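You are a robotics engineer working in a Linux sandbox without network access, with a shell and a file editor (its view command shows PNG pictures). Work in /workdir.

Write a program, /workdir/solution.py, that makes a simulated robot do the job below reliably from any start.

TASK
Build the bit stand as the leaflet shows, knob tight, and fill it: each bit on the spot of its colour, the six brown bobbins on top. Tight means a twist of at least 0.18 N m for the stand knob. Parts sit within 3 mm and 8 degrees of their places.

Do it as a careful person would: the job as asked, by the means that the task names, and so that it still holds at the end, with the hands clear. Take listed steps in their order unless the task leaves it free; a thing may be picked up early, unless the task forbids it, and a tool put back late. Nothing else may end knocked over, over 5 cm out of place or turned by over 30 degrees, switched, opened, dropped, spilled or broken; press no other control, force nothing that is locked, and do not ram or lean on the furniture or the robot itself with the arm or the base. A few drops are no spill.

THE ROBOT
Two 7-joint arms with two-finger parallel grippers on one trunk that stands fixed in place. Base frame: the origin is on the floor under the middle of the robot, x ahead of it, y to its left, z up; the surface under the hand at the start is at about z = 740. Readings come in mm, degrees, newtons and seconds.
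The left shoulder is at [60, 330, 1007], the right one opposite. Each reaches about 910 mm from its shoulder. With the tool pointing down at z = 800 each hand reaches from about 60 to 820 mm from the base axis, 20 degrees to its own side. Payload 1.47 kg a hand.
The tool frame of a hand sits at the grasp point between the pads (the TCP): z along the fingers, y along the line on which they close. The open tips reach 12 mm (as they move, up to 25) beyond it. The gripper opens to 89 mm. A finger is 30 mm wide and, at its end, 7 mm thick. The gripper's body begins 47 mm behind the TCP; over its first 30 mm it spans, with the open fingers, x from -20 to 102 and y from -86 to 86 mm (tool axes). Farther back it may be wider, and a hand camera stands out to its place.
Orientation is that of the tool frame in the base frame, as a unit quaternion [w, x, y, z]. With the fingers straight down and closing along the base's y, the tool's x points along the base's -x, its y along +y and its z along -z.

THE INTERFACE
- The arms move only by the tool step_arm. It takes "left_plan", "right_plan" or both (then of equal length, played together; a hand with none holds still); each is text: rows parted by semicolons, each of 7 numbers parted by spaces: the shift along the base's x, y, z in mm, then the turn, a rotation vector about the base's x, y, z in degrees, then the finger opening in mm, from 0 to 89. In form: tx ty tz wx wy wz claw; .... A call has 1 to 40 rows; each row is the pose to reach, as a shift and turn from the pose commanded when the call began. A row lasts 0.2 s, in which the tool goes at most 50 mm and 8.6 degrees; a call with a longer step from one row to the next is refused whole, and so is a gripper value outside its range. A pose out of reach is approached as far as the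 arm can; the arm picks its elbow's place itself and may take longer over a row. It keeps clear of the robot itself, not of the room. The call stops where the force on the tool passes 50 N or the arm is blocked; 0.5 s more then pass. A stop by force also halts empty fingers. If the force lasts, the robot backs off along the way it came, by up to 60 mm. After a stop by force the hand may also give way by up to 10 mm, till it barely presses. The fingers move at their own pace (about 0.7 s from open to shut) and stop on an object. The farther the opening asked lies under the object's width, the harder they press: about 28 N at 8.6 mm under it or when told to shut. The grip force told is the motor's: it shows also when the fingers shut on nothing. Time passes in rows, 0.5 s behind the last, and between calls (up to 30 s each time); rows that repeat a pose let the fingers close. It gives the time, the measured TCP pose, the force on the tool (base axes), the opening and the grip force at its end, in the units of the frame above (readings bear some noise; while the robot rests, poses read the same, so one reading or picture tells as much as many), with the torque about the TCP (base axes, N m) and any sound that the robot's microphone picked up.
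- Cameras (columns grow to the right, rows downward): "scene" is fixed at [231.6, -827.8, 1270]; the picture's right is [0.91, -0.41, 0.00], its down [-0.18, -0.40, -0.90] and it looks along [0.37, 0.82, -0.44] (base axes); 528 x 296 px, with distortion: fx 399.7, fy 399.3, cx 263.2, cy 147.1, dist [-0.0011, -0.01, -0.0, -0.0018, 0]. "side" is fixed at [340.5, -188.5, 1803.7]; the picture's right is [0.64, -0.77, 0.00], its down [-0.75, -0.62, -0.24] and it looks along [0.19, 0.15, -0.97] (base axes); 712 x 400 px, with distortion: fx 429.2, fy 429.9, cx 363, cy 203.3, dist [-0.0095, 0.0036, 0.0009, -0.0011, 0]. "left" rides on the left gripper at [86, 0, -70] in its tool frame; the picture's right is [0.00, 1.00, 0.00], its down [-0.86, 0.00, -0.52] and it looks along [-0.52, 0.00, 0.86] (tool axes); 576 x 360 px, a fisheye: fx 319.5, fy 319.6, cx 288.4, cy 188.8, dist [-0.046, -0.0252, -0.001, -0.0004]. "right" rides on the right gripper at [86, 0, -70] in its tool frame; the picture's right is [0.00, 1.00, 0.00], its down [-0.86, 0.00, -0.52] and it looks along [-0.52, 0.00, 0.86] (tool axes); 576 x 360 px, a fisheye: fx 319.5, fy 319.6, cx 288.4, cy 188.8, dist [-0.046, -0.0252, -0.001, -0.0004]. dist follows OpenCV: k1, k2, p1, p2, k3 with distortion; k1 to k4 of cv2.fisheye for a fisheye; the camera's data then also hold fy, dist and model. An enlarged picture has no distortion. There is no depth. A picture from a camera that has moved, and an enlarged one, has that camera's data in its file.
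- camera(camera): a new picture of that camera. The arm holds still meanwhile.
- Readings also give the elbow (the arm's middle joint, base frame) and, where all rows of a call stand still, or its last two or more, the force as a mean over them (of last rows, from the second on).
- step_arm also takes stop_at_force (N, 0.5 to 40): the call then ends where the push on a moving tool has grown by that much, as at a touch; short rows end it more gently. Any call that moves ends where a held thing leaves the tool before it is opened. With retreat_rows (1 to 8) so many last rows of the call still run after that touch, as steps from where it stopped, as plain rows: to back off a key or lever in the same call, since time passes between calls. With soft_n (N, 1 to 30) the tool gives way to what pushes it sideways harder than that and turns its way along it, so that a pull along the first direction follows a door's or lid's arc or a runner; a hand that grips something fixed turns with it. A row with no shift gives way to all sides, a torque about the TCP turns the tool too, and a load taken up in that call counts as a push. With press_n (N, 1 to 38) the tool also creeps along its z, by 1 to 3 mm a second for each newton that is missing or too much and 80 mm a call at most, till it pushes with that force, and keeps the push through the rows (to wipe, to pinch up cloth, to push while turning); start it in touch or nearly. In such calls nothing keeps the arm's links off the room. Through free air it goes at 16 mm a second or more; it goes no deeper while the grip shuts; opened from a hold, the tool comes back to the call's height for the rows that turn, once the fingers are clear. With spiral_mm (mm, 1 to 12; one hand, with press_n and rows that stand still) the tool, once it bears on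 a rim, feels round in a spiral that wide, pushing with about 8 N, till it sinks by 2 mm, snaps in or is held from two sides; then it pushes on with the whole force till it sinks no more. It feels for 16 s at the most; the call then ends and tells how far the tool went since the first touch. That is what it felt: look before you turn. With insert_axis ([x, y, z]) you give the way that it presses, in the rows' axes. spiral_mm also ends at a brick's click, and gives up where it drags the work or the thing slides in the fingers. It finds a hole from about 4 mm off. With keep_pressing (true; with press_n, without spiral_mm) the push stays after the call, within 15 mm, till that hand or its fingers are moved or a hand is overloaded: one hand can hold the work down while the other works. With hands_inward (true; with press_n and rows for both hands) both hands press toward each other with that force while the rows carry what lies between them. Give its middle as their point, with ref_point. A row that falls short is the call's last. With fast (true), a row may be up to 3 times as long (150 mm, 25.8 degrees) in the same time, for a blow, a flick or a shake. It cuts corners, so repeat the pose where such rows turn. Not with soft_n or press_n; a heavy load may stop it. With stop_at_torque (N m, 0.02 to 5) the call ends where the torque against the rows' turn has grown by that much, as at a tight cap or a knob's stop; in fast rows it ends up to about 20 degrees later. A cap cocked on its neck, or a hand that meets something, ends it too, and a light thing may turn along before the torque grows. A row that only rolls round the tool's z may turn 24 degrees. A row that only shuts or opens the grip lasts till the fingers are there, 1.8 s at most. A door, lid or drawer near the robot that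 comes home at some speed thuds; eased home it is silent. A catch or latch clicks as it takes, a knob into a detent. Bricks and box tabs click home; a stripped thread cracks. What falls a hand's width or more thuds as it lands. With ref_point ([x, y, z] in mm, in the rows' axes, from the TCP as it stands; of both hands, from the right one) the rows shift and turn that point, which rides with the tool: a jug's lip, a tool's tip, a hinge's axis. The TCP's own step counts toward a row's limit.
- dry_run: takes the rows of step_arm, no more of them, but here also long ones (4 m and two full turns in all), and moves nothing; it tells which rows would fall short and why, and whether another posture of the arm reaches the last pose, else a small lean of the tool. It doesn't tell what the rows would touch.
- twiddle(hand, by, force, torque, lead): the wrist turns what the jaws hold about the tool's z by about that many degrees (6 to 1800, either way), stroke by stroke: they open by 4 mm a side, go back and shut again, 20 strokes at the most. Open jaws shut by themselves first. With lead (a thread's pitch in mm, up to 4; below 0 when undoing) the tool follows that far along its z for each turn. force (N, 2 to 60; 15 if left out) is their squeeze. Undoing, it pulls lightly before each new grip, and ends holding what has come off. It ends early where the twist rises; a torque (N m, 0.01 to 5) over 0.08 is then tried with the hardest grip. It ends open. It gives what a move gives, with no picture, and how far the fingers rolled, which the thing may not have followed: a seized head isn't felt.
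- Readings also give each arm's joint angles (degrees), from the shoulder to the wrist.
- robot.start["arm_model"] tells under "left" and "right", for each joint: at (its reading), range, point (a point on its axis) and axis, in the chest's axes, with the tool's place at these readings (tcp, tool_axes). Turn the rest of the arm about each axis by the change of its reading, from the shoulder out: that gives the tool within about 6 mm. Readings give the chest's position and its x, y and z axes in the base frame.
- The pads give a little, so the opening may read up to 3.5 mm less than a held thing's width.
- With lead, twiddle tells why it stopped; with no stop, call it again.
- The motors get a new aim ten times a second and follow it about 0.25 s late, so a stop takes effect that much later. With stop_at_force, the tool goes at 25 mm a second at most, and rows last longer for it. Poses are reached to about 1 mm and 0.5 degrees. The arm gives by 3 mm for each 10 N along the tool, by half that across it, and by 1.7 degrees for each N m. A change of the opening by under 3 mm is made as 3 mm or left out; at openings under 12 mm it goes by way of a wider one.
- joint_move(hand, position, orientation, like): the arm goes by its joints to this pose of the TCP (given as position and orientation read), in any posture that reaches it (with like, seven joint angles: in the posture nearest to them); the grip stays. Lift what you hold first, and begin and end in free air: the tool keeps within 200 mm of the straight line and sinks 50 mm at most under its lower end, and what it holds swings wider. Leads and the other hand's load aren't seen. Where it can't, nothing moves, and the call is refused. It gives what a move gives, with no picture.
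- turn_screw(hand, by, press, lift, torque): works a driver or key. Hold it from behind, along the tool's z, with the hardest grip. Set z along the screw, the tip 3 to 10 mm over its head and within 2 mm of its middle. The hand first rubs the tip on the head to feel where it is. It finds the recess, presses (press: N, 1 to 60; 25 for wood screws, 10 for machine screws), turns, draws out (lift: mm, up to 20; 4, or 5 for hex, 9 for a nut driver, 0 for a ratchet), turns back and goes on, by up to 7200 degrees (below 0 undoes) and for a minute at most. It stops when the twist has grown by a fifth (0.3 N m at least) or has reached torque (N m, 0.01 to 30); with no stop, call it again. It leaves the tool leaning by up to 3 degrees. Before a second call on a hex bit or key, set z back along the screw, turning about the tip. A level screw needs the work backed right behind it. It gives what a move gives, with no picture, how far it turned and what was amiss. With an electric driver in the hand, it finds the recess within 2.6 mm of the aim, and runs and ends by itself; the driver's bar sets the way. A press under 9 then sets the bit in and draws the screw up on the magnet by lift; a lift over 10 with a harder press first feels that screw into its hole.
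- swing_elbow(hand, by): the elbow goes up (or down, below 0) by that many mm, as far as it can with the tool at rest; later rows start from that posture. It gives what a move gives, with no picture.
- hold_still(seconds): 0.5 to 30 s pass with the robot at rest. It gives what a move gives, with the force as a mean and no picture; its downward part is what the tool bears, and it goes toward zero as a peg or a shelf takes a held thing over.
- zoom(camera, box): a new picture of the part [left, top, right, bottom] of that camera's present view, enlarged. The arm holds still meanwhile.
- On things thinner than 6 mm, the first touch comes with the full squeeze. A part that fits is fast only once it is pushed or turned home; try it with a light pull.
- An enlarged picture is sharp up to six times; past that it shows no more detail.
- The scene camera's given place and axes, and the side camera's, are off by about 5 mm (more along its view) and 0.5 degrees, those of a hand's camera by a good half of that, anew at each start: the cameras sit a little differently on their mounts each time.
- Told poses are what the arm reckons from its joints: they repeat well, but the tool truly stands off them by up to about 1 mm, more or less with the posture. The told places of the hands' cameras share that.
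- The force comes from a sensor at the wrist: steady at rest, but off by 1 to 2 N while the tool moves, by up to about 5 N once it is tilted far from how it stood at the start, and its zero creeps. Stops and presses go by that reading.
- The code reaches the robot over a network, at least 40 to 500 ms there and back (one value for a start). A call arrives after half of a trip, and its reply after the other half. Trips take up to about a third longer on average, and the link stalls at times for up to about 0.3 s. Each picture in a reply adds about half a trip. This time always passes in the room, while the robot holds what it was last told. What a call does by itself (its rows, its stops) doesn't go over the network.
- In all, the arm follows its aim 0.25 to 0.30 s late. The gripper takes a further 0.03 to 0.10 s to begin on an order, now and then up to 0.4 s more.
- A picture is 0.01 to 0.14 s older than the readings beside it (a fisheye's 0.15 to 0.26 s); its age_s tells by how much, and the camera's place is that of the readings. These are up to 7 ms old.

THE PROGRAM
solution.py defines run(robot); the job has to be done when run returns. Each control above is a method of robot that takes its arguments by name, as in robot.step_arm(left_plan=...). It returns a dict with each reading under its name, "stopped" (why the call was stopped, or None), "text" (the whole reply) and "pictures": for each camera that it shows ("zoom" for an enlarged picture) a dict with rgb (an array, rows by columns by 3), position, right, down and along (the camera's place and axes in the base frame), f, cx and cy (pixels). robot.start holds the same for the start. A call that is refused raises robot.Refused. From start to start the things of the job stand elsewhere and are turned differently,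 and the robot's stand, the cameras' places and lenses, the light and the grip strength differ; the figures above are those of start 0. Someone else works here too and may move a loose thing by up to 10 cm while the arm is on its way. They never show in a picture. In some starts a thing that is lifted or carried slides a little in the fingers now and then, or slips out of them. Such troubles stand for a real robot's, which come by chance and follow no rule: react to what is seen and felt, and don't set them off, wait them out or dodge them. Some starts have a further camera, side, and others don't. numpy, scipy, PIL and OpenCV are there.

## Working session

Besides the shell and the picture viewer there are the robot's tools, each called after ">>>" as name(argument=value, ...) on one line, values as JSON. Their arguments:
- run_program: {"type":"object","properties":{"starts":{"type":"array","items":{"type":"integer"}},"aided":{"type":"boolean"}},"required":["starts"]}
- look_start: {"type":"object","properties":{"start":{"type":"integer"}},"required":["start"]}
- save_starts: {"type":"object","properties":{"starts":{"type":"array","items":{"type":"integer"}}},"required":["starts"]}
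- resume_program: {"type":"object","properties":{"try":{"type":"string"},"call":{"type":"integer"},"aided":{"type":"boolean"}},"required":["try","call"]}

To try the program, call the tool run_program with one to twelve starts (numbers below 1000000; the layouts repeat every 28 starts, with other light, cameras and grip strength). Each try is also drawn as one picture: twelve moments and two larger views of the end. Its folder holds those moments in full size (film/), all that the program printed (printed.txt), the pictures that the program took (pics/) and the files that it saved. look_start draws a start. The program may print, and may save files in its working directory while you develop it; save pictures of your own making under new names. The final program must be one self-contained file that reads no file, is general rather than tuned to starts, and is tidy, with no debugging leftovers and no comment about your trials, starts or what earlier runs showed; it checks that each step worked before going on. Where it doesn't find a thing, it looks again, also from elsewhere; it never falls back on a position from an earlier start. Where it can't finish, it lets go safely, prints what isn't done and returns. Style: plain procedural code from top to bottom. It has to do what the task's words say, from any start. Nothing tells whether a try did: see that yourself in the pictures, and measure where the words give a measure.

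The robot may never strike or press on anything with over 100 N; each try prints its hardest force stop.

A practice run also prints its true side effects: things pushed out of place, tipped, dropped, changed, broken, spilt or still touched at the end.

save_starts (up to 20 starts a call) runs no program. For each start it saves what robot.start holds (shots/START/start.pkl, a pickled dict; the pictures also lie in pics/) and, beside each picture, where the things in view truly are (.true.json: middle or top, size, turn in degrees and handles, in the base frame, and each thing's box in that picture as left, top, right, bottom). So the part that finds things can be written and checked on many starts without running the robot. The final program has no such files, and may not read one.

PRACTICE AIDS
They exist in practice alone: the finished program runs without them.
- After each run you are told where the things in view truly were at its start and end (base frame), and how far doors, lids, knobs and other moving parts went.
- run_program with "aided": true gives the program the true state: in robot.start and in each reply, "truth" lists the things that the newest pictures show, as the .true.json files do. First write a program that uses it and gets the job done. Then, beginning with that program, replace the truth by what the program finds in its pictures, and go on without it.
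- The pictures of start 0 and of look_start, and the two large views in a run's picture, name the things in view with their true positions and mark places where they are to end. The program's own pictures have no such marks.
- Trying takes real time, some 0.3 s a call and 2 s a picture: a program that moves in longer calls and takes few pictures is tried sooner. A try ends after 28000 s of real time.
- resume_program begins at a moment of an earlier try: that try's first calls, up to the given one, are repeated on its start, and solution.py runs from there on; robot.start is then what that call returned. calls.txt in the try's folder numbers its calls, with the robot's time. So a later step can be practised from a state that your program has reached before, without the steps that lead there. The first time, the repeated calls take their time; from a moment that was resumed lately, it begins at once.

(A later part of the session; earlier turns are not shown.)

```bash
cd /workdir && cat lg.py mm.py; python lg.py 24_14 205-460 | cut -c1-220 | grep -v "^#" | head -150
```

```text
"lg.py run_start lo hi : compact log between calls"
import sys,glob,re
d=sorted(glob.glob(f'/workdir/runs/{sys.argv[1].split("_")[0].zfill(3)}_start{sys.argv[1].split("_")[1]}*'))[0]
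rs=[tuple(map(int,a.split('-'))) for a in sys.argv[2:]]; n=0
for l in open(d+'/log.txt'):
    m=re.match(r'\s+#(\d+)',l)
    if m: n=int(m[1])
    if any(a<=n<=b for a,b in rs):
        l=re.sub(r'\w+ joints allow.*?\]','',l); l=re.sub(r'; the commanded pose is now.*','',l); l=re.sub(r'\s+',' ',l).replace('[ ','[').replace('step_arm','sa').replace('joint_move','jm').replace('stop_at_force','saf').replace('stopped in row','row').replace('the force on the tool changed by as much as was asked','touch')
        l=re.sub(r'\((left|right) hand\)','',l)
        print(l[:260])
"mm.py run_start n1 n2 ... : montage of dbg pictures (prefix match or a-b range) -> tmp/m.png"
import sys,glob,os,cv2,numpy as np
d=sorted(glob.glob(f'/workdir/runs/{sys.argv[1].split("_")[0].zfill(3)}_start{sys.argv[1].split("_")[1]}*'))[0]
fs=sorted(glob.glob(d+'/dbg/*.jpg')); sel=[]; W=int(os.environ.get('W',320)); 
for a in sys.argv[2:]:
    name=None
    if ':' in a: a,name=a.split(':')
    lo,hi=map(int,a.split('-')) if '-' in a else (int(a),int(a))
    sel+=[f for f in fs if lo<=int(os.path.basename(f)[:4])<=hi and (not name or name in os.path.basename(f))]
cols=min(len(sel),1280//W); rows=-(-len(sel)//cols); M=np.zeros((rows*W,cols*W,3),np.uint8)
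for k,f in enumerate(sel):
    im=cv2.imread(f); s=W/max(im.shape[:2]); im=cv2.resize(im,None,fx=s,fy=s,interpolation=cv2.INTER_AREA if s<1 else cv2.INTER_CUBIC)[:W,:W]
    y,x=k//cols*W,k%cols*W; M[y:y+im.shape[0],x:x+im.shape[1]]=im; cv2.putText(M,os.path.basename(f)[:-4],(x+3,y+13),0,0.45,(0,255,255),1)
cv2.imwrite('/workdir/tmp/m.png',M); print(len(sel))
 #205 sa r3 t403 p[585.2 -95. 818.5] w20.9 g0.1 F[0.2 -0.2 -0.1] M0.01 J[32 25 -5 114 -28 32 -105] 
 #206 sa r1 t404 p[584.2 -95.3 837.6] w20.9 g0.0 F[-0.2 -0.5 -0.5] M0.01 J[32 23 -4 114 -26 35 -107] 
 #207 sa r1 t405 p[585.4 -95.2 844.1] w20.9 g0.1 F[0. 0. -0.3] M-0.01 J[32 22 -4 113 -26 35 -108] 
 seat blue (array([1.3 , 0.03, -0.78]), 0.8) 
 #210 sa r6 t409 p[585. -94.9 974.3] w20.9 g0.0 F[0.1 -0.7 -0.5] M0.02 J[30 12 -1 105 -20 53 -116] 
=== orange bit call 210 t409 real 460 cpu 34 
 #211 sa r3 t411 p[585.1 -94.6 974.8] w88.9 g0.0 F[-0.1 -0.5 -0.2] M0.02 J[30 12 -1 105 -20 53 -116] 
 #212 jm r t414 p[481.3 -294.6 980.9] w88.9 g0.0 F[0.1 0. -0.3] M0.01 J[4 -28 1 154 2 23 -1] 
 #215 jm r t418 p[701.7 -293.3 980.4] w88.9 g0.0 F[-0.1 -0.5 -0.1] M0.04 J[2 14 1 110 0 25 0] 
 #218 jm r t421 p[703.8 -73.9 980.6] w88.9 g0.1 F[-0.4 -0.4 -0.3] M0.02 J[21 23 1 96 0 29 0] 
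 #221 jm r t424 p[486. -80.6 981.1] w88.9 g0.1 F[0.3 -0.4 -0.3] M0.03 J[30 -13 1 141 0 21 0] 
 #224 jm r t428 p[449.8 -495.3 1015.5] w88.9 g0.1 F[0.1 -0.6 -0.1] M0.01 J[-34 -5 -2 116 25 79 64] 
 #225 jm l t430 p[516.4 169. 987.3] w88.9 g0.0 F[0.3 0.1 0.8] M-0.02 J[18 -12 1 135 0 35 0] 
 #228 jm l t434 p[702.5 177.3 980.8] w88.9 g0.1 F[0.2 0. 0.8] M-0.02 J[14 17 -1 105 1 26 0] 
 #231 jm l t437 p[701. 396. 980.3] w88.9 g0.0 F[0. 0.2 0.8] M-0.01 J[-6 14 0 109 0 25 0] 
 #234 jm l t440 p[481.5 392.9 980.9] w88.9 g0.1 F[0.4 0. 1.1] M-0.01 J[-7 -28 -2 154 -1 23 0] 
 stock 6.2s tier93@556,-210,796/1.0 brown82@760,-73,756/0.0 brown82@743,-338,756/-0.0 black82@651,120,762/-0.4 brown81@637,-393,756/-0.0 pink81@731,148,758/0.1 orange80@786,99,747/0.1 yellow80@687,284,760/-0.0 purple79@6
 #237 jm l t451 p[715.9 80.2 979.8] w88.9 g0.2 F[0.3 -0.2 0.9] M0.0 J[28 24 -6 96 -25 27 22] 
 #240 jm l t455 p[744.8 170.9 980.8] w88.9 g0.1 F[0.1 0. 0.9] M-0.03 J[5 25 7 96 23 26 -21] 
 stock 2.6s orange82@786,99,747/0.0 pink77@730,148,758/0.2 
 plan_fitting 0.8s <kind=orange p=[785.55 99.02 746.67] R=[0.28 -0.96 0. ] score=0.82> [[right, left], None] 
 plan_shifting 1.3s None 
 plan_shove 1.2s [left, [775.58 68.49 774.05], z[0.4 0.31 -0.86], [-0.11 74. 0. ]] 
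 plan_shifting 0.6s [left, <kind=pink p=[-9. 0. 18.5] R=[-0.87 0. -0.5 ] lean=60 station=0.00>, [732.58 147.02 778.56], z[0.33 -0.08 -0.94]] 
 #243 sa l3 t464 p[745. 170.8 980. ] w21.2 g0.0 F[0.2 -0.1 1. ] M-0.02 J[5 25 7 96 23 26 -21] 
 #244 jm l t465 p[732.5 147. 974.9] w21.2 g0.0 F[0.4 -0.1 1. ] M-0.02 J[15 31 0 80 0 49 1] 
 #245 sa l6 {'saf': 5} t473 p[732.8 146.7 811.2] w21.2 g0.0 F[0.3 -0.2 0.9] M-0.01 J[15 42 0 90 -1 28 1] 
 fit hover_over n[247] d[-0.57 1.2 0. ] t[-0.01 2.27 -3.19] s0.52 
 fit hover_over n[247] d[0. -0. 0.] t[0. 0.01 0. ] s0.52 
 #248 sa l1 t475 p[732.6 148.2 809.7] w21.2 g0.1 F[0.2 -0.1 1. ] M-0.03 J[13 43 2 88 0 32 -3] 
 #249 sa l12 {'saf': 3} t479 p[732.7 147.9 778.2] w21.2 g0.0 F[0.2 -0.2 1.2] M-0.02 J[13 46 2 88 0 28 -3] 
 #250 sa l3 t480 p[732.8 147.8 778.5] w15.5 g28.0 F[0.2 -0.2 1.3] M-0.02 J[13 46 2 88 0 28 -3] 
 #251 sa l2 t481 p[732.3 148.5 828.4] w15.5 g28.1 F[0.3 -0.2 0.4] M-0.02 J[13 41 2 87 0 34 -3] 
 fit check_grip n[253] d[0.86 -0.35 -0.51] t[1.4 -0.01 0.04] s0.62 
 fit check_grip n[253] d[1.19 -0.44 -1.73] t[-3.64 -11.58 0.36] s0.73 
 grip <kind=pink p=[-8.2 0.07 19.02] R=[-0.86 0.01 -0.51] lean=60 station=0.00 hand=left> 
 #254 sa l6 t486 p[732.4 148.3 975.1] w15.5 g28.1 F[0.2 -0.1 1.1] M-0.02 J[13 32 3 77 0 53 -3] 
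 #255 jm l t488 p[714. 82.1 974.8] w15.5 g28.4 F[0.3 0. 0.9] M-0.06 J[10 30 7 83 25 47 -59] 
 #256 sa l6 {'saf': 5} t496 p[713.4 82.5 793.6] w15.5 g27.7 F[0.2 0.1 1.2] M-0.06 J[8 45 12 90 30 26 -71] 
 #257 sa l9 {'saf': 2} t498 p[713.6 82.8 779.7] w15.5 g27.9 F[0.6 -0.1 1.5] M-0.05 J[7 47 13 90 30 25 -72] STOP row 9 : touch; the commanded pose now lies on the row's line, as far along as the tool got 
 #258 sa l3 t500 p[713.5 82.7 779.7] w20.5 g0.1 F[0.4 -0.1 1. ] M-0.06 J[7 47 13 90 30 25 -72] 
 #259 sa l6 t502 p[712.8 83.6 973.7] w20.5 g0.1 F[0.4 0. 0.6] M-0.06 J[8 30 9 84 23 46 -58] 
=== orange bit call 259 t502 real 558 cpu 46 
 #260 sa l3 t503 p[713.4 82.6 974.8] w88.9 g0.0 F[0.3 0. 0.9] M-0.04 J[8 30 9 84 23 46 -58] 
 #261 jm l t506 p[715.8 78.8 980.6] w88.9 g0.0 F[0.3 -0.3 1.3] M0.0 J[28 24 -6 96 -24 26 21] 
 #264 jm l t509 p[744.1 170.7 980.3] w88.9 g0.1 F[0.5 0.3 1.1] M-0.07 J[5 25 7 96 23 26 -21] 
 stock 2.1s orange82@786,99,747/0.0 pink75@716,78,758/0.2 
 plan_fitting 0.5s <kind=orange p=[785.67 99.08 746.72] R=[0.28 -0.96 0.01] score=0.82> [[right, left], None] 
 plan_shifting 0.7s None 
 plan_shove 0.7s [left, [775.7 68.54 774.05], z[0.4 0.31 -0.86], [-0.11 74. 0. ]] 
 #267 sa l3 t517 p[744.1 170.5 980.4] w0.0 g22.0 F[0.4 0. 1.2] M-0.06 J[5 25 7 96 23 26 -20] 
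 #268 jm l t521 p[752.7 80.6 974.9] w0.0 g22.4 F[0.4 -0.2 1.1] M0.03 J[32 48 -8 53 -24 67 128] 
 #269 sa l6 {'saf': 5} t530 p[775.2 69.1 774.3] w0.0 g22.0 F[0.4 -0.4 1.4] M0.04 J[31 68 -10 50 -24 52 136] 
 #270 sa l19 {'saf': 4} t532 p[775.6 100.1 774.1] w0.0 g22.1 F[0.3 -0.3 2. ] M0.04 J[30 63 -11 59 -24 47 135] STOP row 10 : touch; the commanded pose now lies on the row's line, as far along as the tool got 
 #271 sa l1 t533 p[775.8 96.7 774.3] w0.0 g22.3 F[0.4 -0.1 1.2] M0.02 J[30 64 -11 58 -24 47 135] 
 #272 sa l6 t535 p[763.2 102.9 975.3] w0.0 g22.8 F[0.4 -0.4 1.7] M0.04 J[31 48 -11 54 -21 65 125] 
=== orange bit call 272 t535 real 591 cpu 50 
 #273 sa l3 t537 p[763.1 103.1 974.8] w88.9 g0.1 F[0.4 -0.3 1. ] M0.03 J[31 48 -11 54 -21 65 125] 
 #274 jm l t540 p[716.8 101.7 980.2] w88.9 g0.1 F[0.4 0. 1.3] M-0.02 J[26 23 -6 98 -25 26 22] 
 #277 jm l t544 p[742.8 194.9 979.9] w88.9 g0.0 F[-0.1 0.2 1.1] M-0.02 J[3 24 7 98 24 26 -22] 
 stock 2.0s orange80@787,109,747/-0.0 
 plan_fitting 0.5s <kind=orange p=[787.33 109.39 746.79] R=[0.07 -1. -0.03] score=0.80> [[right, left], None] 
 plan_shifting 0.5s None 
 plan_shove 1.1s [left, [770.64 79.87 774.97], z[0.62 0.27 -0.74], [-0.1 68. 0. ]] 
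 #280 sa l3 t552 p[742.8 194.9 980. ] w0.0 g22.6 F[0. 0.1 1.1] M-0.03 J[3 24 7 98 24 26 -22] 
 #281 jm l t554 p[771.1 79. 975.9] w0.0 g22.7 F[0.3 -0.2 1.2] M0.03 J[34 40 -11 72 -36 45 -36] 
 #282 sa l6 {'saf': 5} t562 p[770.2 80.6 774.4] w0.0 g22.6 F[0.5 -0.1 1. ] M0.02 J[36 58 -17 75 -44 28 -19] 
 #283 sa l17 {'saf': 4} t566 p[770.3 121.3 775. ] w0.0 g22.9 F[0.1 -0.4 1.7] M0.03 J[34 55 -18 81 -46 23 -18] STOP row 13 : touch; the commanded pose now lies on the row's line, as far along as the tool got 
 #284 sa l1 t567 p[769.7 119.2 774.7] w0.0 g22.4 F[0.2 0.5 2.6] M0.05 J[34 55 -19 81 -46 23 -18] 
 #285 sa l6 t569 p[770.2 118.7 974.6] w0.0 g22.6 F[0.3 -0.1 1.4] M0.02 J[30 36 -11 79 -38 41 -37] 
=== orange bit call 285 t569 real 622 cpu 54 
 #286 sa l3 t571 p[769.8 118.9 975. ] w88.9 g0.1 F[0.5 -0.2 1.1] M0.04 J[30 36 -11 79 -38 41 -37] 
 #287 jm l t573 p[721.3 120.1 980.7] w88.9 g0.1 F[0.6 -0.1 1.2] M-0.01 J[25 23 -7 98 -25 26 22] 
 #290 jm l t576 p[744.4 214.7 980.2] w88.9 g0.1 F[0.2 0.3 1.3] M-0.05 J[1 23 8 99 24 26 -22] 
 stock 1.8s orange77@788,112,747/-0.2 
 plan_fitting 0.4s <kind=orange p=[788.22 112.07 747.28] R=[0.01 -0.98 -0.17] score=0.77> [[right, left], None] 
 plan_shifting 0.6s None 
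 plan_shove 1.2s [left, [771.53 82.58 774.97], z[0.62 0.27 -0.74], [-0.09 62. 0. ]] 
 #293 sa l3 t584 p[744.3 214.2 979.9] w0.0 g22.8 F[0.2 0.1 1.2] M-0.04 J[1 23 8 99 24 26 -22] 
 #294 jm l t586 p[771.3 82.6 974.7] w0.0 g22.3 F[0.5 -0.3 1. ] M0.04 J[32 40 -10 73 -37 44 -36] 
 #295 sa l6 {'saf': 5} t595 p[771.3 82. 775.2] w0.0 g21.9 F[0.4 -0.2 1.3] M0.03 J[35 58 -16 75 -45 28 -19] 
 #296 sa l16 {'saf': 4} t599 p[771.6 145.1 775.3] w0.0 g22.7 F[0.3 -0.4 1.1] M0.05 J[32 54 -19 84 -48 21 -18] 
 #297 sa l1 t600 p[771.9 141.9 775.1] w0.0 g22.7 F[0.4 -0.2 1.1] M0.03 J[32 54 -18 83 -48 21 -18] 
 #298 sa l6 t602 p[771.5 142.2 973.4] w0.0 g22.4 F[0.7 -0.2 1.2] M0.05 J[28 34 -10 82 -39 38 -38] 
=== orange bit call 298 t602 real 654 cpu 58 
 #299 sa l3 t604 p[771.7 141.5 975.2] w88.9 g0.1 F[0.4 -0.3 1.1] M0.04 J[28 34 -10 82 -39 38 -38] 
 #300 jm l t606 p[724. 142.1 980.5] w88.9 g0.0 F[0.2 -0.2 1.1] M0.01 J[23 22 -6 100 -25 26 22] 
 #303 jm l t610 p[744.3 236.8 980.7] w88.9 g0.0 F[0.3 -0.1 1.1] M-0.04 J[0 22 7 100 25 26 -22] 
 stock 1.5s orange80@789,113,747/-0.0 
 #306 jm l t615 p[723.6 132.4 980. ] w88.9 g0.0 F[0.4 -0.1 1.3] M0.0 J[24 23 -6 99 -24 26 21] 
 #309 jm l t618 p[744.6 227.3 980.5] w88.9 g0.0 F[0.5 -0.2 1.2] M-0.04 J[1 23 6 99 24 26 -22] 
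 stock 2.3s yellow83@687,283,760/0.0 black80@651,120,761/-0.3 pink79@716,78,757/0.0 red78@698,220,760/-0.1 orange77@788,113,748/-0.2 
 #312 jm l t625 p[723.3 92.2 980.5] w88.9 g0.2 F[0.5 -0.1 1. ] M0.01 J[27 25 -6 96 -24 26 21] 
 #315 jm l t629 p[749.2 184.6 980.3] w88.9 g0.1 F[0.3 0. 1.3] M-0.03 J[4 25 7 96 23 27 -21] 
 stock 1.9s orange78@788,114,747/-0.1 pink65@716,78,759/-0.4 
 plan_fitting 0.4s <kind=orange p=[788.19 113.56 747.01] R=[-0.11 -0.99 -0.09] score=0.78> [[right, left], None] 
 plan_shifting 0.5s None 
 plan_shove 1.0s [left, [771.5 84.08 774.97], z[0.62 0.27 -0.74], [-0.09 62. 0. ]] 
 #318 sa l3 t637 p[748.8 183.8 980.4] w0.0 g23.1 F[0.3 -0.2 1.1] M-0.02 J[4 25 7 96 23 27 -20] 
 #319 jm l t639 p[771.8 83. 975.5] w0.0 g23.0 F[0.3 -0.8 1.3] M0.07 J[33 40 -11 73 -36 44 -37] 
 #320 sa l6 {'saf': 5} t648 p[771.4 85.3 774.5] w0.0 g22.5 F[0.3 -0.4 1.4] M0.05 J[35 58 -17 75 -44 27 -19] 
 #321 sa l16 {'saf': 4} t652 p[771.1 145.6 775.2] w0.0 g23.1 F[0.2 -0.4 1.4] M0.05 J[33 54 -20 84 -47 20 -18] 
 #322 sa l1 t653 p[771.3 142.4 775.2] w0.0 g22.6 F[0.3 -0.4 1.3] M0.06 J[33 54 -20 83 -47 21 -18] 
 #323 sa l6 t655 p[771. 142.7 974.9] w0.0 g22.2 F[0.3 -0.6 1.2] M0.07 J[29 34 -11 82 -38 38 -38] 
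=== orange bit call 323 t655 real 706 cpu 66 
 #324 sa l3 t657 p[771.1 142.5 974.8] w88.9 g0.0 F[0.4 -0.6 1.3] M0.07 J[29 34 -11 82 -38 38 -38] 
 #325 jm l t659 p[724.9 142.5 981.1] w88.9 g0.1 F[0.5 -0.5 1.4] M0.05 J[23 22 -7 99 -25 26 22] 
 #328 jm l t663 p[744.7 237.6 980. ] w88.9 g0.1 F[0.2 -0.3 1.1] M0.0 J[0 22 7 100 25 26 -22] 
 stock 1.6s orange78@788,116,747/-0.0 
 #331 jm l t668 p[723.4 132.9 980.2] w88.9 g0.0 F[0.1 -0.5 1.2] M0.03 J[24 23 -6 99 -25 25 22] 
 #334 jm l t672 p[744.8 228.3 980. ] w88.9 g0.0 F[0.2 -0.1 1. ] M-0.02 J[1 23 6 99 25 26 -22] 
 stock 1.9s yellow81@688,283,760/0.0 black80@651,120,761/-0.3 pink79@716,78,757/0.0 red78@699,220,760/-0.0 orange73@788,116,747/-0.2 
 #337 jm l t678 p[724. 94.7 980.9] w88.9 g0.0 F[0.3 -0.3 1.1] M0.01 J[26 25 -6 96 -24 27 20] 
 #340 jm l t682 p[750. 188.5 980.3] w88.9 g0.1 F[0.4 0.1 1.2] M-0.03 J[4 25 7 96 24 27 -21] 
 stock 3.6s orange75@788,116,747/-0.0 pink58@716,77,758/-0.1 
 plan_fitting 0.8s <kind=orange p=[788.32 115.68 746.72] R=[-0.18 -0.98 -0.01] score=0.75> [[right, left], None] 
 plan_shifting 0.5s None 
 plan_shove 1.2s [left, [771.63 86.21 774.97], z[0.62 0.27 -0.74], [-0.09 62. 0. ]] 
 #343 sa l3 t689 p[750.1 187.2 980.5] w0.0 g22.8 F[0.4 -0.4 1.2] M-0.02 J[4 25 7 96 24 27 -20] 
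 #344 jm l t691 p[771.7 87.1 974.9] w0.0 g22.8 F[0.5 -0.4 1.2] M0.06 J[33 40 -12 74 -36 44 -37] 
 #345 sa l6 {'saf': 5} t700 p[771.7 86.3 775.5] w0.0 g21.8 F[0.5 -0.6 1.3] M0.07 J[36 58 -18 76 -43 27 -19] 
 #346 sa l16 {'saf': 4} t704 p[771.7 130.8 774.5] w0.0 g22.6 F[0.4 -0.4 0.9] M0.04 J[34 55 -20 82 -46 22 -18] STOP row 14 : touch; the commanded pose now lies on the row's line, as far along as the tool got 
 #347 sa l1 t704 p[771.6 127.6 775.3] w0.0 g22.9 F[0.4 -0.5 1.3] M0.06 J[34 55 -19 82 -46 22 -18] 
 #348 sa l6 t707 p[771.4 127.2 973.7] w0.0 g22.2 F[0.4 -0.7 1.2] M0.08 J[30 36 -11 80 -38 39 -37] 
=== orange bit call 348 t707 real 767 cpu 74 
 #349 sa l3 t709 p[771.4 127.1 973.9] w88.9 g0.0 F[0.5 -0.6 1. ] M0.08 J[30 36 -11 80 -38 39 -37] 
 #350 jm l t712 p[725.4 129.1 980. ] w88.9 g0.1 F[0.5 -0.6 1.1] M0.05 J[24 23 -6 98 -25 26 22] 
 #353 jm l t715 p[747.8 223.4 980.6] w88.9 g0.0 F[0.3 -0.4 1.3] M0.0 J[1 24 7 98 24 26 -22] 
 stock 1.6s orange76@788,115,747/-0.0 
 plan_fitting 0.4s <kind=orange p=[788.43 114.67 746.73] R=[-0.18 -0.98 -0.01] score=0.76> [[right, left], None] 
 plan_shifting 0.6s None 
 plan_shove 0.9s [left, [771.74 85.19 774.97], z[0.62 0.27 -0.74], [-0.09 62. 0. ]] 
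 #356 sa l3 t722 p[747.8 223.3 980.2] w0.0 g19.2 F[0.3 -0.4 1.2] M-0.01 J[1 24 7 98 24 26 -22] 
 #357 jm l t725 p[771.9 86.4 974.3] w0.0 g19.1 F[0.4 -0.7 1.1] M0.08 J[33 40 -10 73 -36 44 -36] 
 #358 sa l6 {'saf': 5} t734 p[771.3 84.5 775.7] w0.0 g19.4 F[0.4 -0.5 1.5] M0.05 J[35 58 -16 75 -44 28 -19] 
 #359 sa l16 {'saf': 4} t739 p[772.4 146.4 775.2] w0.0 g19.6 F[0.5 -0.5 1.2] M0.07 J[32 54 -19 84 -47 20 -18] 
 #360 sa l1 t740 p[772.1 143.5 774.8] w0.0 g19.9 F[0.7 -0.3 1.2] M0.05 J[32 54 -19 83 -47 21 -18] 
 #361 sa l6 t742 p[771.5 143.7 975.4] w0.0 g19.5 F[0.4 -0.4 1.2] M0.05 J[28 34 -10 82 -38 38 -38] 
=== orange bit call 361 t742 real 799 cpu 78 
 #362 sa l3 t744 p[771.5 143.6 975. ] w88.9 g0.1 F[0.5 -0.5 1.1] M0.06 J[28 34 -10 82 -38 38 -38] 
 #363 jm l t746 p[727.4 144. 979.9] w88.9 g0.0 F[0.3 -0.1 1.1] M0.0 J[23 23 -7 99 -25 26 22] 
 #366 jm l t750 p[746.5 237.5 980.4] w88.9 g0.1 F[0.1 -0.1 1.2] M-0.01 J[0 23 6 99 25 26 -21] 
 stock 1.7s orange77@789,116,747/-0.0 
 #369 jm l t755 p[724.5 133.4 980.7] w88.9 g0.1 F[0.4 -0.2 1.2] M0.0 J[24 23 -6 99 -25 26 22] 
 #372 jm l t759 p[745.4 228.9 980. ] w88.9 g0.1 F[0.3 -0.2 1.3] M-0.01 J[1 23 7 99 24 26 -22] 
 stock 1.9s yellow82@688,283,760/0.0 black81@651,120,761/-0.3 pink78@716,78,757/0.0 red77@699,220,759/-0.0 orange73@789,116,748/-0.2 
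 #375 jm l t764 p[724. 93. 980.4] w88.9 g0.1 F[0.4 -0.4 1. ] M0.04 J[27 25 -7 95 -23 27 20] 
 #378 jm l t768 p[750.4 186. 980.5] w88.9 g0.0 F[0.1 -0.2 1.2] M-0.02 J[4 25 7 95 23 27 -20] 
 stock 4.4s orange73@789,115,747/0.1 pink60@716,79,758/0.1 
 plan_fitting 1.0s <kind=orange p=[788.59 115.38 747.3 ] R=[-0.2 -0.97 0.11] score=0.73> [[right, left], None] 
```

```bash
cd /workdir && W=420 python mm.py 24_14 239 242 276 279 305 308
```

```text
6
```

View /workdir/runs/024_start14/film.png

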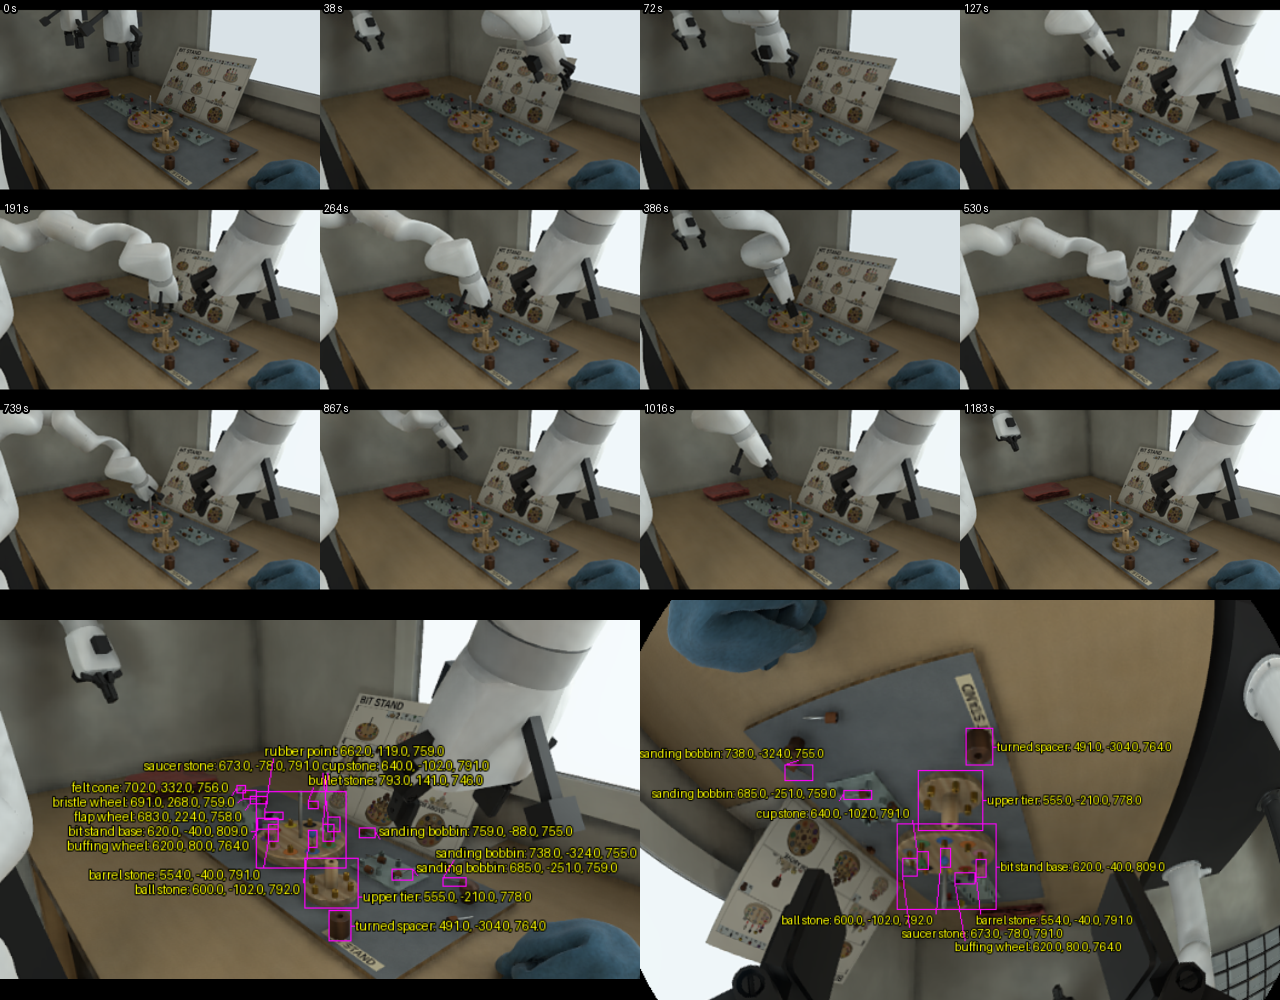

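>>> save_starts(starts=[14,15,16,17,18,19,20,21,22,23,24,25])

```text
shots/14: start.pkl, pics/000_scene.true.json, pics/000_right.true.json, pics/000_left.true.json, pics/000_side.true.json
shots/15: start.pkl, pics/000_scene.true.json, pics/000_right.true.json, pics/000_left.true.json, pics/000_side.true.json
shots/16: start.pkl, pics/000_scene.true.json, pics/000_right.true.json, pics/000_left.true.json, pics/000_side.true.json
shots/17: start.pkl, pics/000_scene.true.json, pics/000_right.true.json, pics/000_left.true.json, pics/000_side.true.json
shots/18: start.pkl, pics/000_scene.true.json, pics/000_right.true.json, pics/000_left.true.json, pics/000_side.true.json
shots/19: start.pkl, pics/000_scene.true.json, pics/000_right.true.json, pics/000_left.true.json, pics/000_side.true.json
shots/20: start.pkl, pics/000_scene.true.json, pics/000_right.true.json, pics/000_left.true.json, pics/000_side.true.json
shots/21: start.pkl, pics/000_scene.true.json, pics/000_right.true.json, pics/000_left.true.json, pics/000_side.true.json
shots/22: start.pkl, pics/000_scene.true.json, pics/000_right.true.json, pics/000_left.true.json, pics/000_side.true.json
shots/23: start.pkl, pics/000_scene.true.json, pics/000_right.true.json, pics/000_left.true.json, pics/000_side.true.json
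shots/24: start.pkl, pics/000_scene.true.json, pics/000_right.true.json, pics/000_left.true.json, pics/000_side.true.json
shots/25: start.pkl, pics/000_scene.true.json, pics/000_right.true.json, pics/000_left.true.json, pics/000_side.true.json
```

View /workdir/tmp/m.png

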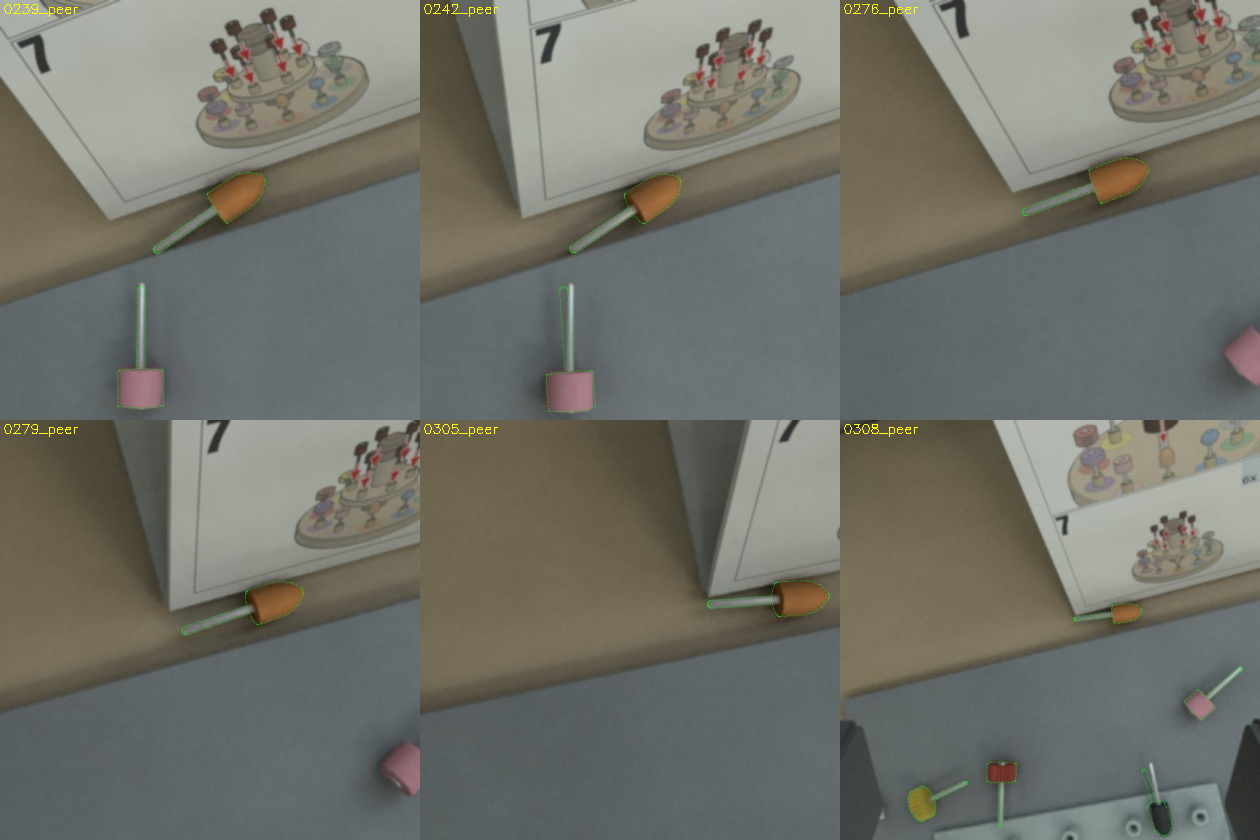

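```bash
cd /workdir && python lg.py 24_14 380-454 516-575 | cut -c1-200 | grep -v " jm " | head -90; W=320 python mm.py 24_14 380-454:peer 516-566:peer
```

```text
 #381 sa l3 t776 p[750.5 186.1 980.4] w0.0 g22.6 F[0.2 -0.4 1.2] M-0.01 J[4 25 7 95 23 27 -20] 
 #383 sa l6 {'saf': 5} t787 p[772.1 85.7 775.2] w0.0 g23.2 F[0.6 -0.8 1.4] M0.09 J[35 58 -17 75 -43 27 -19] 
 #384 sa l16 {'saf': 4} t791 p[772. 148. 774.4] w0.0 g22.7 F[0.3 -0.5 1.5] M0.06 J[32 54 -20 84 -47 20 -18] 
 #385 sa l1 t792 p[771.9 144.4 774.6] w0.0 g22.7 F[0.4 -0.6 1.3] M0.07 J[32 54 -20 84 -46 20 -18] 
 #386 sa l6 t794 p[771.5 145.1 973.8] w0.0 g22.7 F[0.4 -0.5 0.8] M0.05 J[28 34 -11 82 -38 38 -38] 
=== orange bit call 386 t794 real 861 cpu 86 
 #387 sa l3 t796 p[771.7 144.9 975.2] w88.9 g0.1 F[0.4 -0.5 1.1] M0.04 J[28 34 -11 83 -38 38 -38] 
 stock 1.6s orange76@789,117,747/-0.0 
 stock 2.6s yellow82@688,283,760/0.0 black80@651,120,761/-0.3 pink78@716,78,757/0.0 red78@698,220,760/-0.0 orange71@789,117,748/-0.2 
 stock 1.6s orange74@789,118,747/0.0 pink57@716,79,757/-0.0 
 plan_fitting 0.4s <kind=orange p=[788.87 117.75 746.68] R=[-0.21 -0.98 0. ] score=0.74> [[right, left], None] 
 plan_shifting 0.4s None 
 plan_shove 0.9s [left, [772.18 88.31 774.97], z[0.62 0.27 -0.74], [-0.08 56. 0. ]] 
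 #406 sa l3 t826 p[750.8 187.8 980.2] w0.0 g22.9 F[0.2 -0.3 1.1] M-0.02 J[4 25 7 96 23 27 -20] 
 #408 sa l6 {'saf': 5} t837 p[772.2 88.7 775.4] w0.0 g22.8 F[0.3 -0.6 1.5] M0.06 J[35 57 -17 76 -43 27 -20] 
 #409 sa l14 {'saf': 4} t841 p[772. 144.1 775. ] w0.0 g22.8 F[0.2 -0.6 1.4] M0.05 J[32 54 -20 83 -46 21 -19] 
 #410 sa l1 t842 p[771.5 141.4 774.9] w0.0 g22.1 F[0.2 -0.5 1.4] M0.03 J[33 54 -20 83 -46 21 -19] 
 #411 sa l6 t844 p[772.1 141.1 975.8] w0.0 g22.5 F[0.1 -0.6 1.1] M0.05 J[29 35 -11 82 -38 38 -38] 
=== orange bit call 411 t844 real 917 cpu 94 
 #412 sa l3 t846 p[771.8 141.2 975.4] w88.9 g0.1 F[0.3 -0.6 1.2] M0.07 J[29 35 -11 82 -38 38 -38] 
 stock 1.6s orange74@789,120,748/-0.2 
 stock 1.7s orange75@789,120,747/-0.0 
 plan_fitting 0.5s <kind=orange p=[789.25 120.05 746.76] R=[-0.22 -0.97 -0.02] score=0.75> [[right, left], None] 
 plan_shifting 0.5s None 
 plan_shove 0.8s [left, [772.91 75.71 774.76], z[0.63 -0.2 -0.75], [-0.08 56. 0. ]] 
 #425 sa l3 t867 p[750.7 189.9 980.3] w0.0 g22.5 F[0.1 -0.3 1.2] M-0.02 J[4 25 7 96 24 26 -21] 
 #427 sa l6 {'saf': 5} t880 p[772.8 75.6 774.6] w0.0 g22.6 F[0.1 -0.6 1.3] M0.04 J[22 54 -3 89 -1 -4 108] 
 #428 sa l15 {'saf': 4} t884 p[772.7 131.6 775.2] w0.0 g22.2 F[0. -0.4 1.2] M0.01 J[12 52 3 94 -4 -7 103] 
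 #429 sa l1 t884 p[772.8 129.4 774.8] w0.0 g22.5 F[0. -0.3 1.4] M-0.01 J[13 52 3 94 -4 -7 103] 
 #430 sa l6 t886 p[772.7 128.8 974.3] w0.0 g22.3 F[-0.1 -0.5 1.2] M0.01 J[10 30 7 93 -5 15 104] 
=== orange bit call 430 t886 real 956 cpu 99 
 #431 sa l3 t889 p[772.9 128.6 974.6] w88.9 g0.1 F[-0.1 -0.5 1.3] M0.01 J[10 30 7 93 -5 15 104] 
 stock 1.8s orange75@789,123,747/-0.2 
 stock 1.5s orange72@789,122,748/-0.4 
 plan_fitting 0.5s <kind=orange p=[789.34 122.44 748.47] R=[-0.19 -0.91 -0.38] score=0.72> [[right, left], None] 
 plan_shifting 0.7s None 
 plan_shove 1.4s None 
orange bit: the orange part is hemmed in 
=== orange bit call 443 t905 real 978 cpu 105 
 stock 1.4s orange72@789,122,748/-0.4 
 plan_fitting 0.4s <kind=orange p=[789.25 122.36 748.33] R=[-0.2 -0.92 -0.35] score=0.72> [[right, left], None] 
 plan_shifting 0.7s None 
 plan_shove 1.5s None 
orange bit: the orange part is hemmed in 
=== orange bit call 449 t916 real 992 cpu 109 
 stock 1.4s orange73@789,123,748/-0.3 
 plan_fitting 0.4s <kind=orange p=[789.36 122.69 748.08] R=[-0.21 -0.93 -0.31] score=0.73> [[right, left], None] 
 plan_shifting 0.7s None 
 plan_shove 1.3s None 
orange bit: the orange part is hemmed in 
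=== pink bit call 455 t927 real 1006 cpu 113 
 #516 sa l6 t1046 p[535. -37. 975.5] w21.6 g0.1 F[-0.3 -0.3 1.2] M0.0 J[45 9 -4 116 -40 32 -114] 
=== orange bit call 516 t1046 real 1167 cpu 124 
 #517 sa l3 t1048 p[535.1 -37.1 975.4] w88.9 g0.1 F[-0.2 -0.3 1.1] M0.0 J[45 9 -4 116 -40 32 -114] 
 stock 1.4s orange76@790,123,747/0.0 
 plan_fitting 0.4s <kind=orange p=[789.58 122.94 746.76] R=[-0.24 -0.97 0.01] score=0.76> [[right, left], None] 
 plan_shifting 0.5s None 
 plan_shove 0.6s [left, [772.89 93.56 774.97], z[0.62 0.27 -0.74], [-0.07 50. 0. ]] 
 #524 sa l3 t1062 p[745. 171.9 978.5] w0.0 g21.9 F[-0.3 -0.2 1.1] M-0.02 J[8 24 5 98 14 24 -13] 
 #526 sa l6 {'saf': 5} t1073 p[773. 94.1 776. ] w0.0 g22.1 F[-0.2 -0.2 1.1] M-0.01 J[34 57 -16 76 -46 27 -18] 
 #527 sa l13 {'saf': 4} t1076 p[773.5 135.5 775.6] w0.0 g23.0 F[-0.5 0.8 3.1] M0.03 J[32 54 -17 82 -48 22 -18] STOP row 13 : touch; the commanded pose now lies on the row's line, as far along as the t
 #528 sa l1 t1077 p[773.3 131.7 776.4] w0.0 g22.4 F[-1.3 1.5 5.1] M-0.01 J[32 54 -17 81 -48 23 -18] 
 #529 sa l6 t1079 p[772.4 130.9 973.4] w0.0 g22.8 F[0.2 -0.3 1.2] M0.0 J[28 36 -9 80 -39 40 -37] 
=== orange bit call 529 t1079 real 1198 cpu 127 
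 #530 sa l3 t1081 p[772.4 130.8 972.2] w88.9 g0.1 F[0.2 -0.3 1.2] M0.0 J[28 36 -9 80 -39 40 -37] 
 stock 1.8s orange77@790,126,747/-0.0 
 plan_fitting 0.5s <kind=orange p=[789.92 125.52 746.78] R=[-0.11 -0.99 -0.03] score=0.77> [[right, left], None] 
 plan_shifting 0.5s None 
 plan_shove 0.7s None 
orange bit: the orange part is hemmed in 
=== orange bit call 536 t1088 real 1211 cpu 130 
 stock 1.5s orange77@790,126,747/-0.0 
 plan_fitting 0.5s <kind=orange p=[790.07 125.51 746.67] R=[-0.11 -0.99 -0. ] score=0.77> [[right, left], None] 
 plan_shifting 0.6s None 
 plan_shove 0.7s None 
orange bit: the orange part is hemmed in 
=== orange bit call 542 t1099 real 1228 cpu 134 
 stock 1.5s orange76@790,126,747/-0.0 
 plan_fitting 0.4s <kind=orange p=[790.11 125.52 746.8 ] R=[-0.1 -0.99 -0.03] score=0.76> [[right, left], None] 
 plan_shifting 0.5s None 
 plan_shove 0.9s [left, [773.41 95.99 774.97], z[0.62 0.27 -0.74], [-0.07 50. 0. ]] 
 #549 sa l3 t1116 p[761. 239.9 985.7] w0.0 g19.6 F[-0.3 -0.2 1.4] M-0.01 J[-5 27 9 91 37 36 -32] 
 #551 sa l6 {'saf': 5} t1127 p[773.2 96. 774.4] w0.0 g19.6 F[0. -0.5 1.6] M0.02 J[34 57 -17 77 -44 26 -19] 
 #552 sa l13 {'saf': 4} t1131 p[773.2 136.9 775. ] w0.0 g18.5 F[-0.3 -0.1 2.1] M0.02 J[32 54 -19 82 -47 21 -18] STOP row 12 : touch; the commanded pose now lies on the row's line, as far along as the 
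 #553 sa l1 t1132 p[773.4 133.5 775.2] w0.0 g19.5 F[0. -0.3 1.5] M0.0 J[32 54 -18 82 -46 22 -19] 
 #554 sa l6 t1134 p[773.2 133.1 974.7] w0.0 g19.6 F[0.1 -0.5 1.7] M0.0 J[29 35 -10 80 -38 39 -38] 
=== orange bit call 554 t1134 real 1267 cpu 138 
 #555 sa l3 t1136 p[773.4 133.2 974.7] w88.9 g0.0 F[0. -0.3 1.4] M0.0 J[29 35 -10 80 -38 39 -38] 
 stock 1.7s orange76@791,128,747/-0.0 
 plan_fitting 0.4s <kind=orange p=[791.28 127.89 746.79] R=[-0.07 -1. -0.03] score=0.76> [[right, left], None] 
28
```

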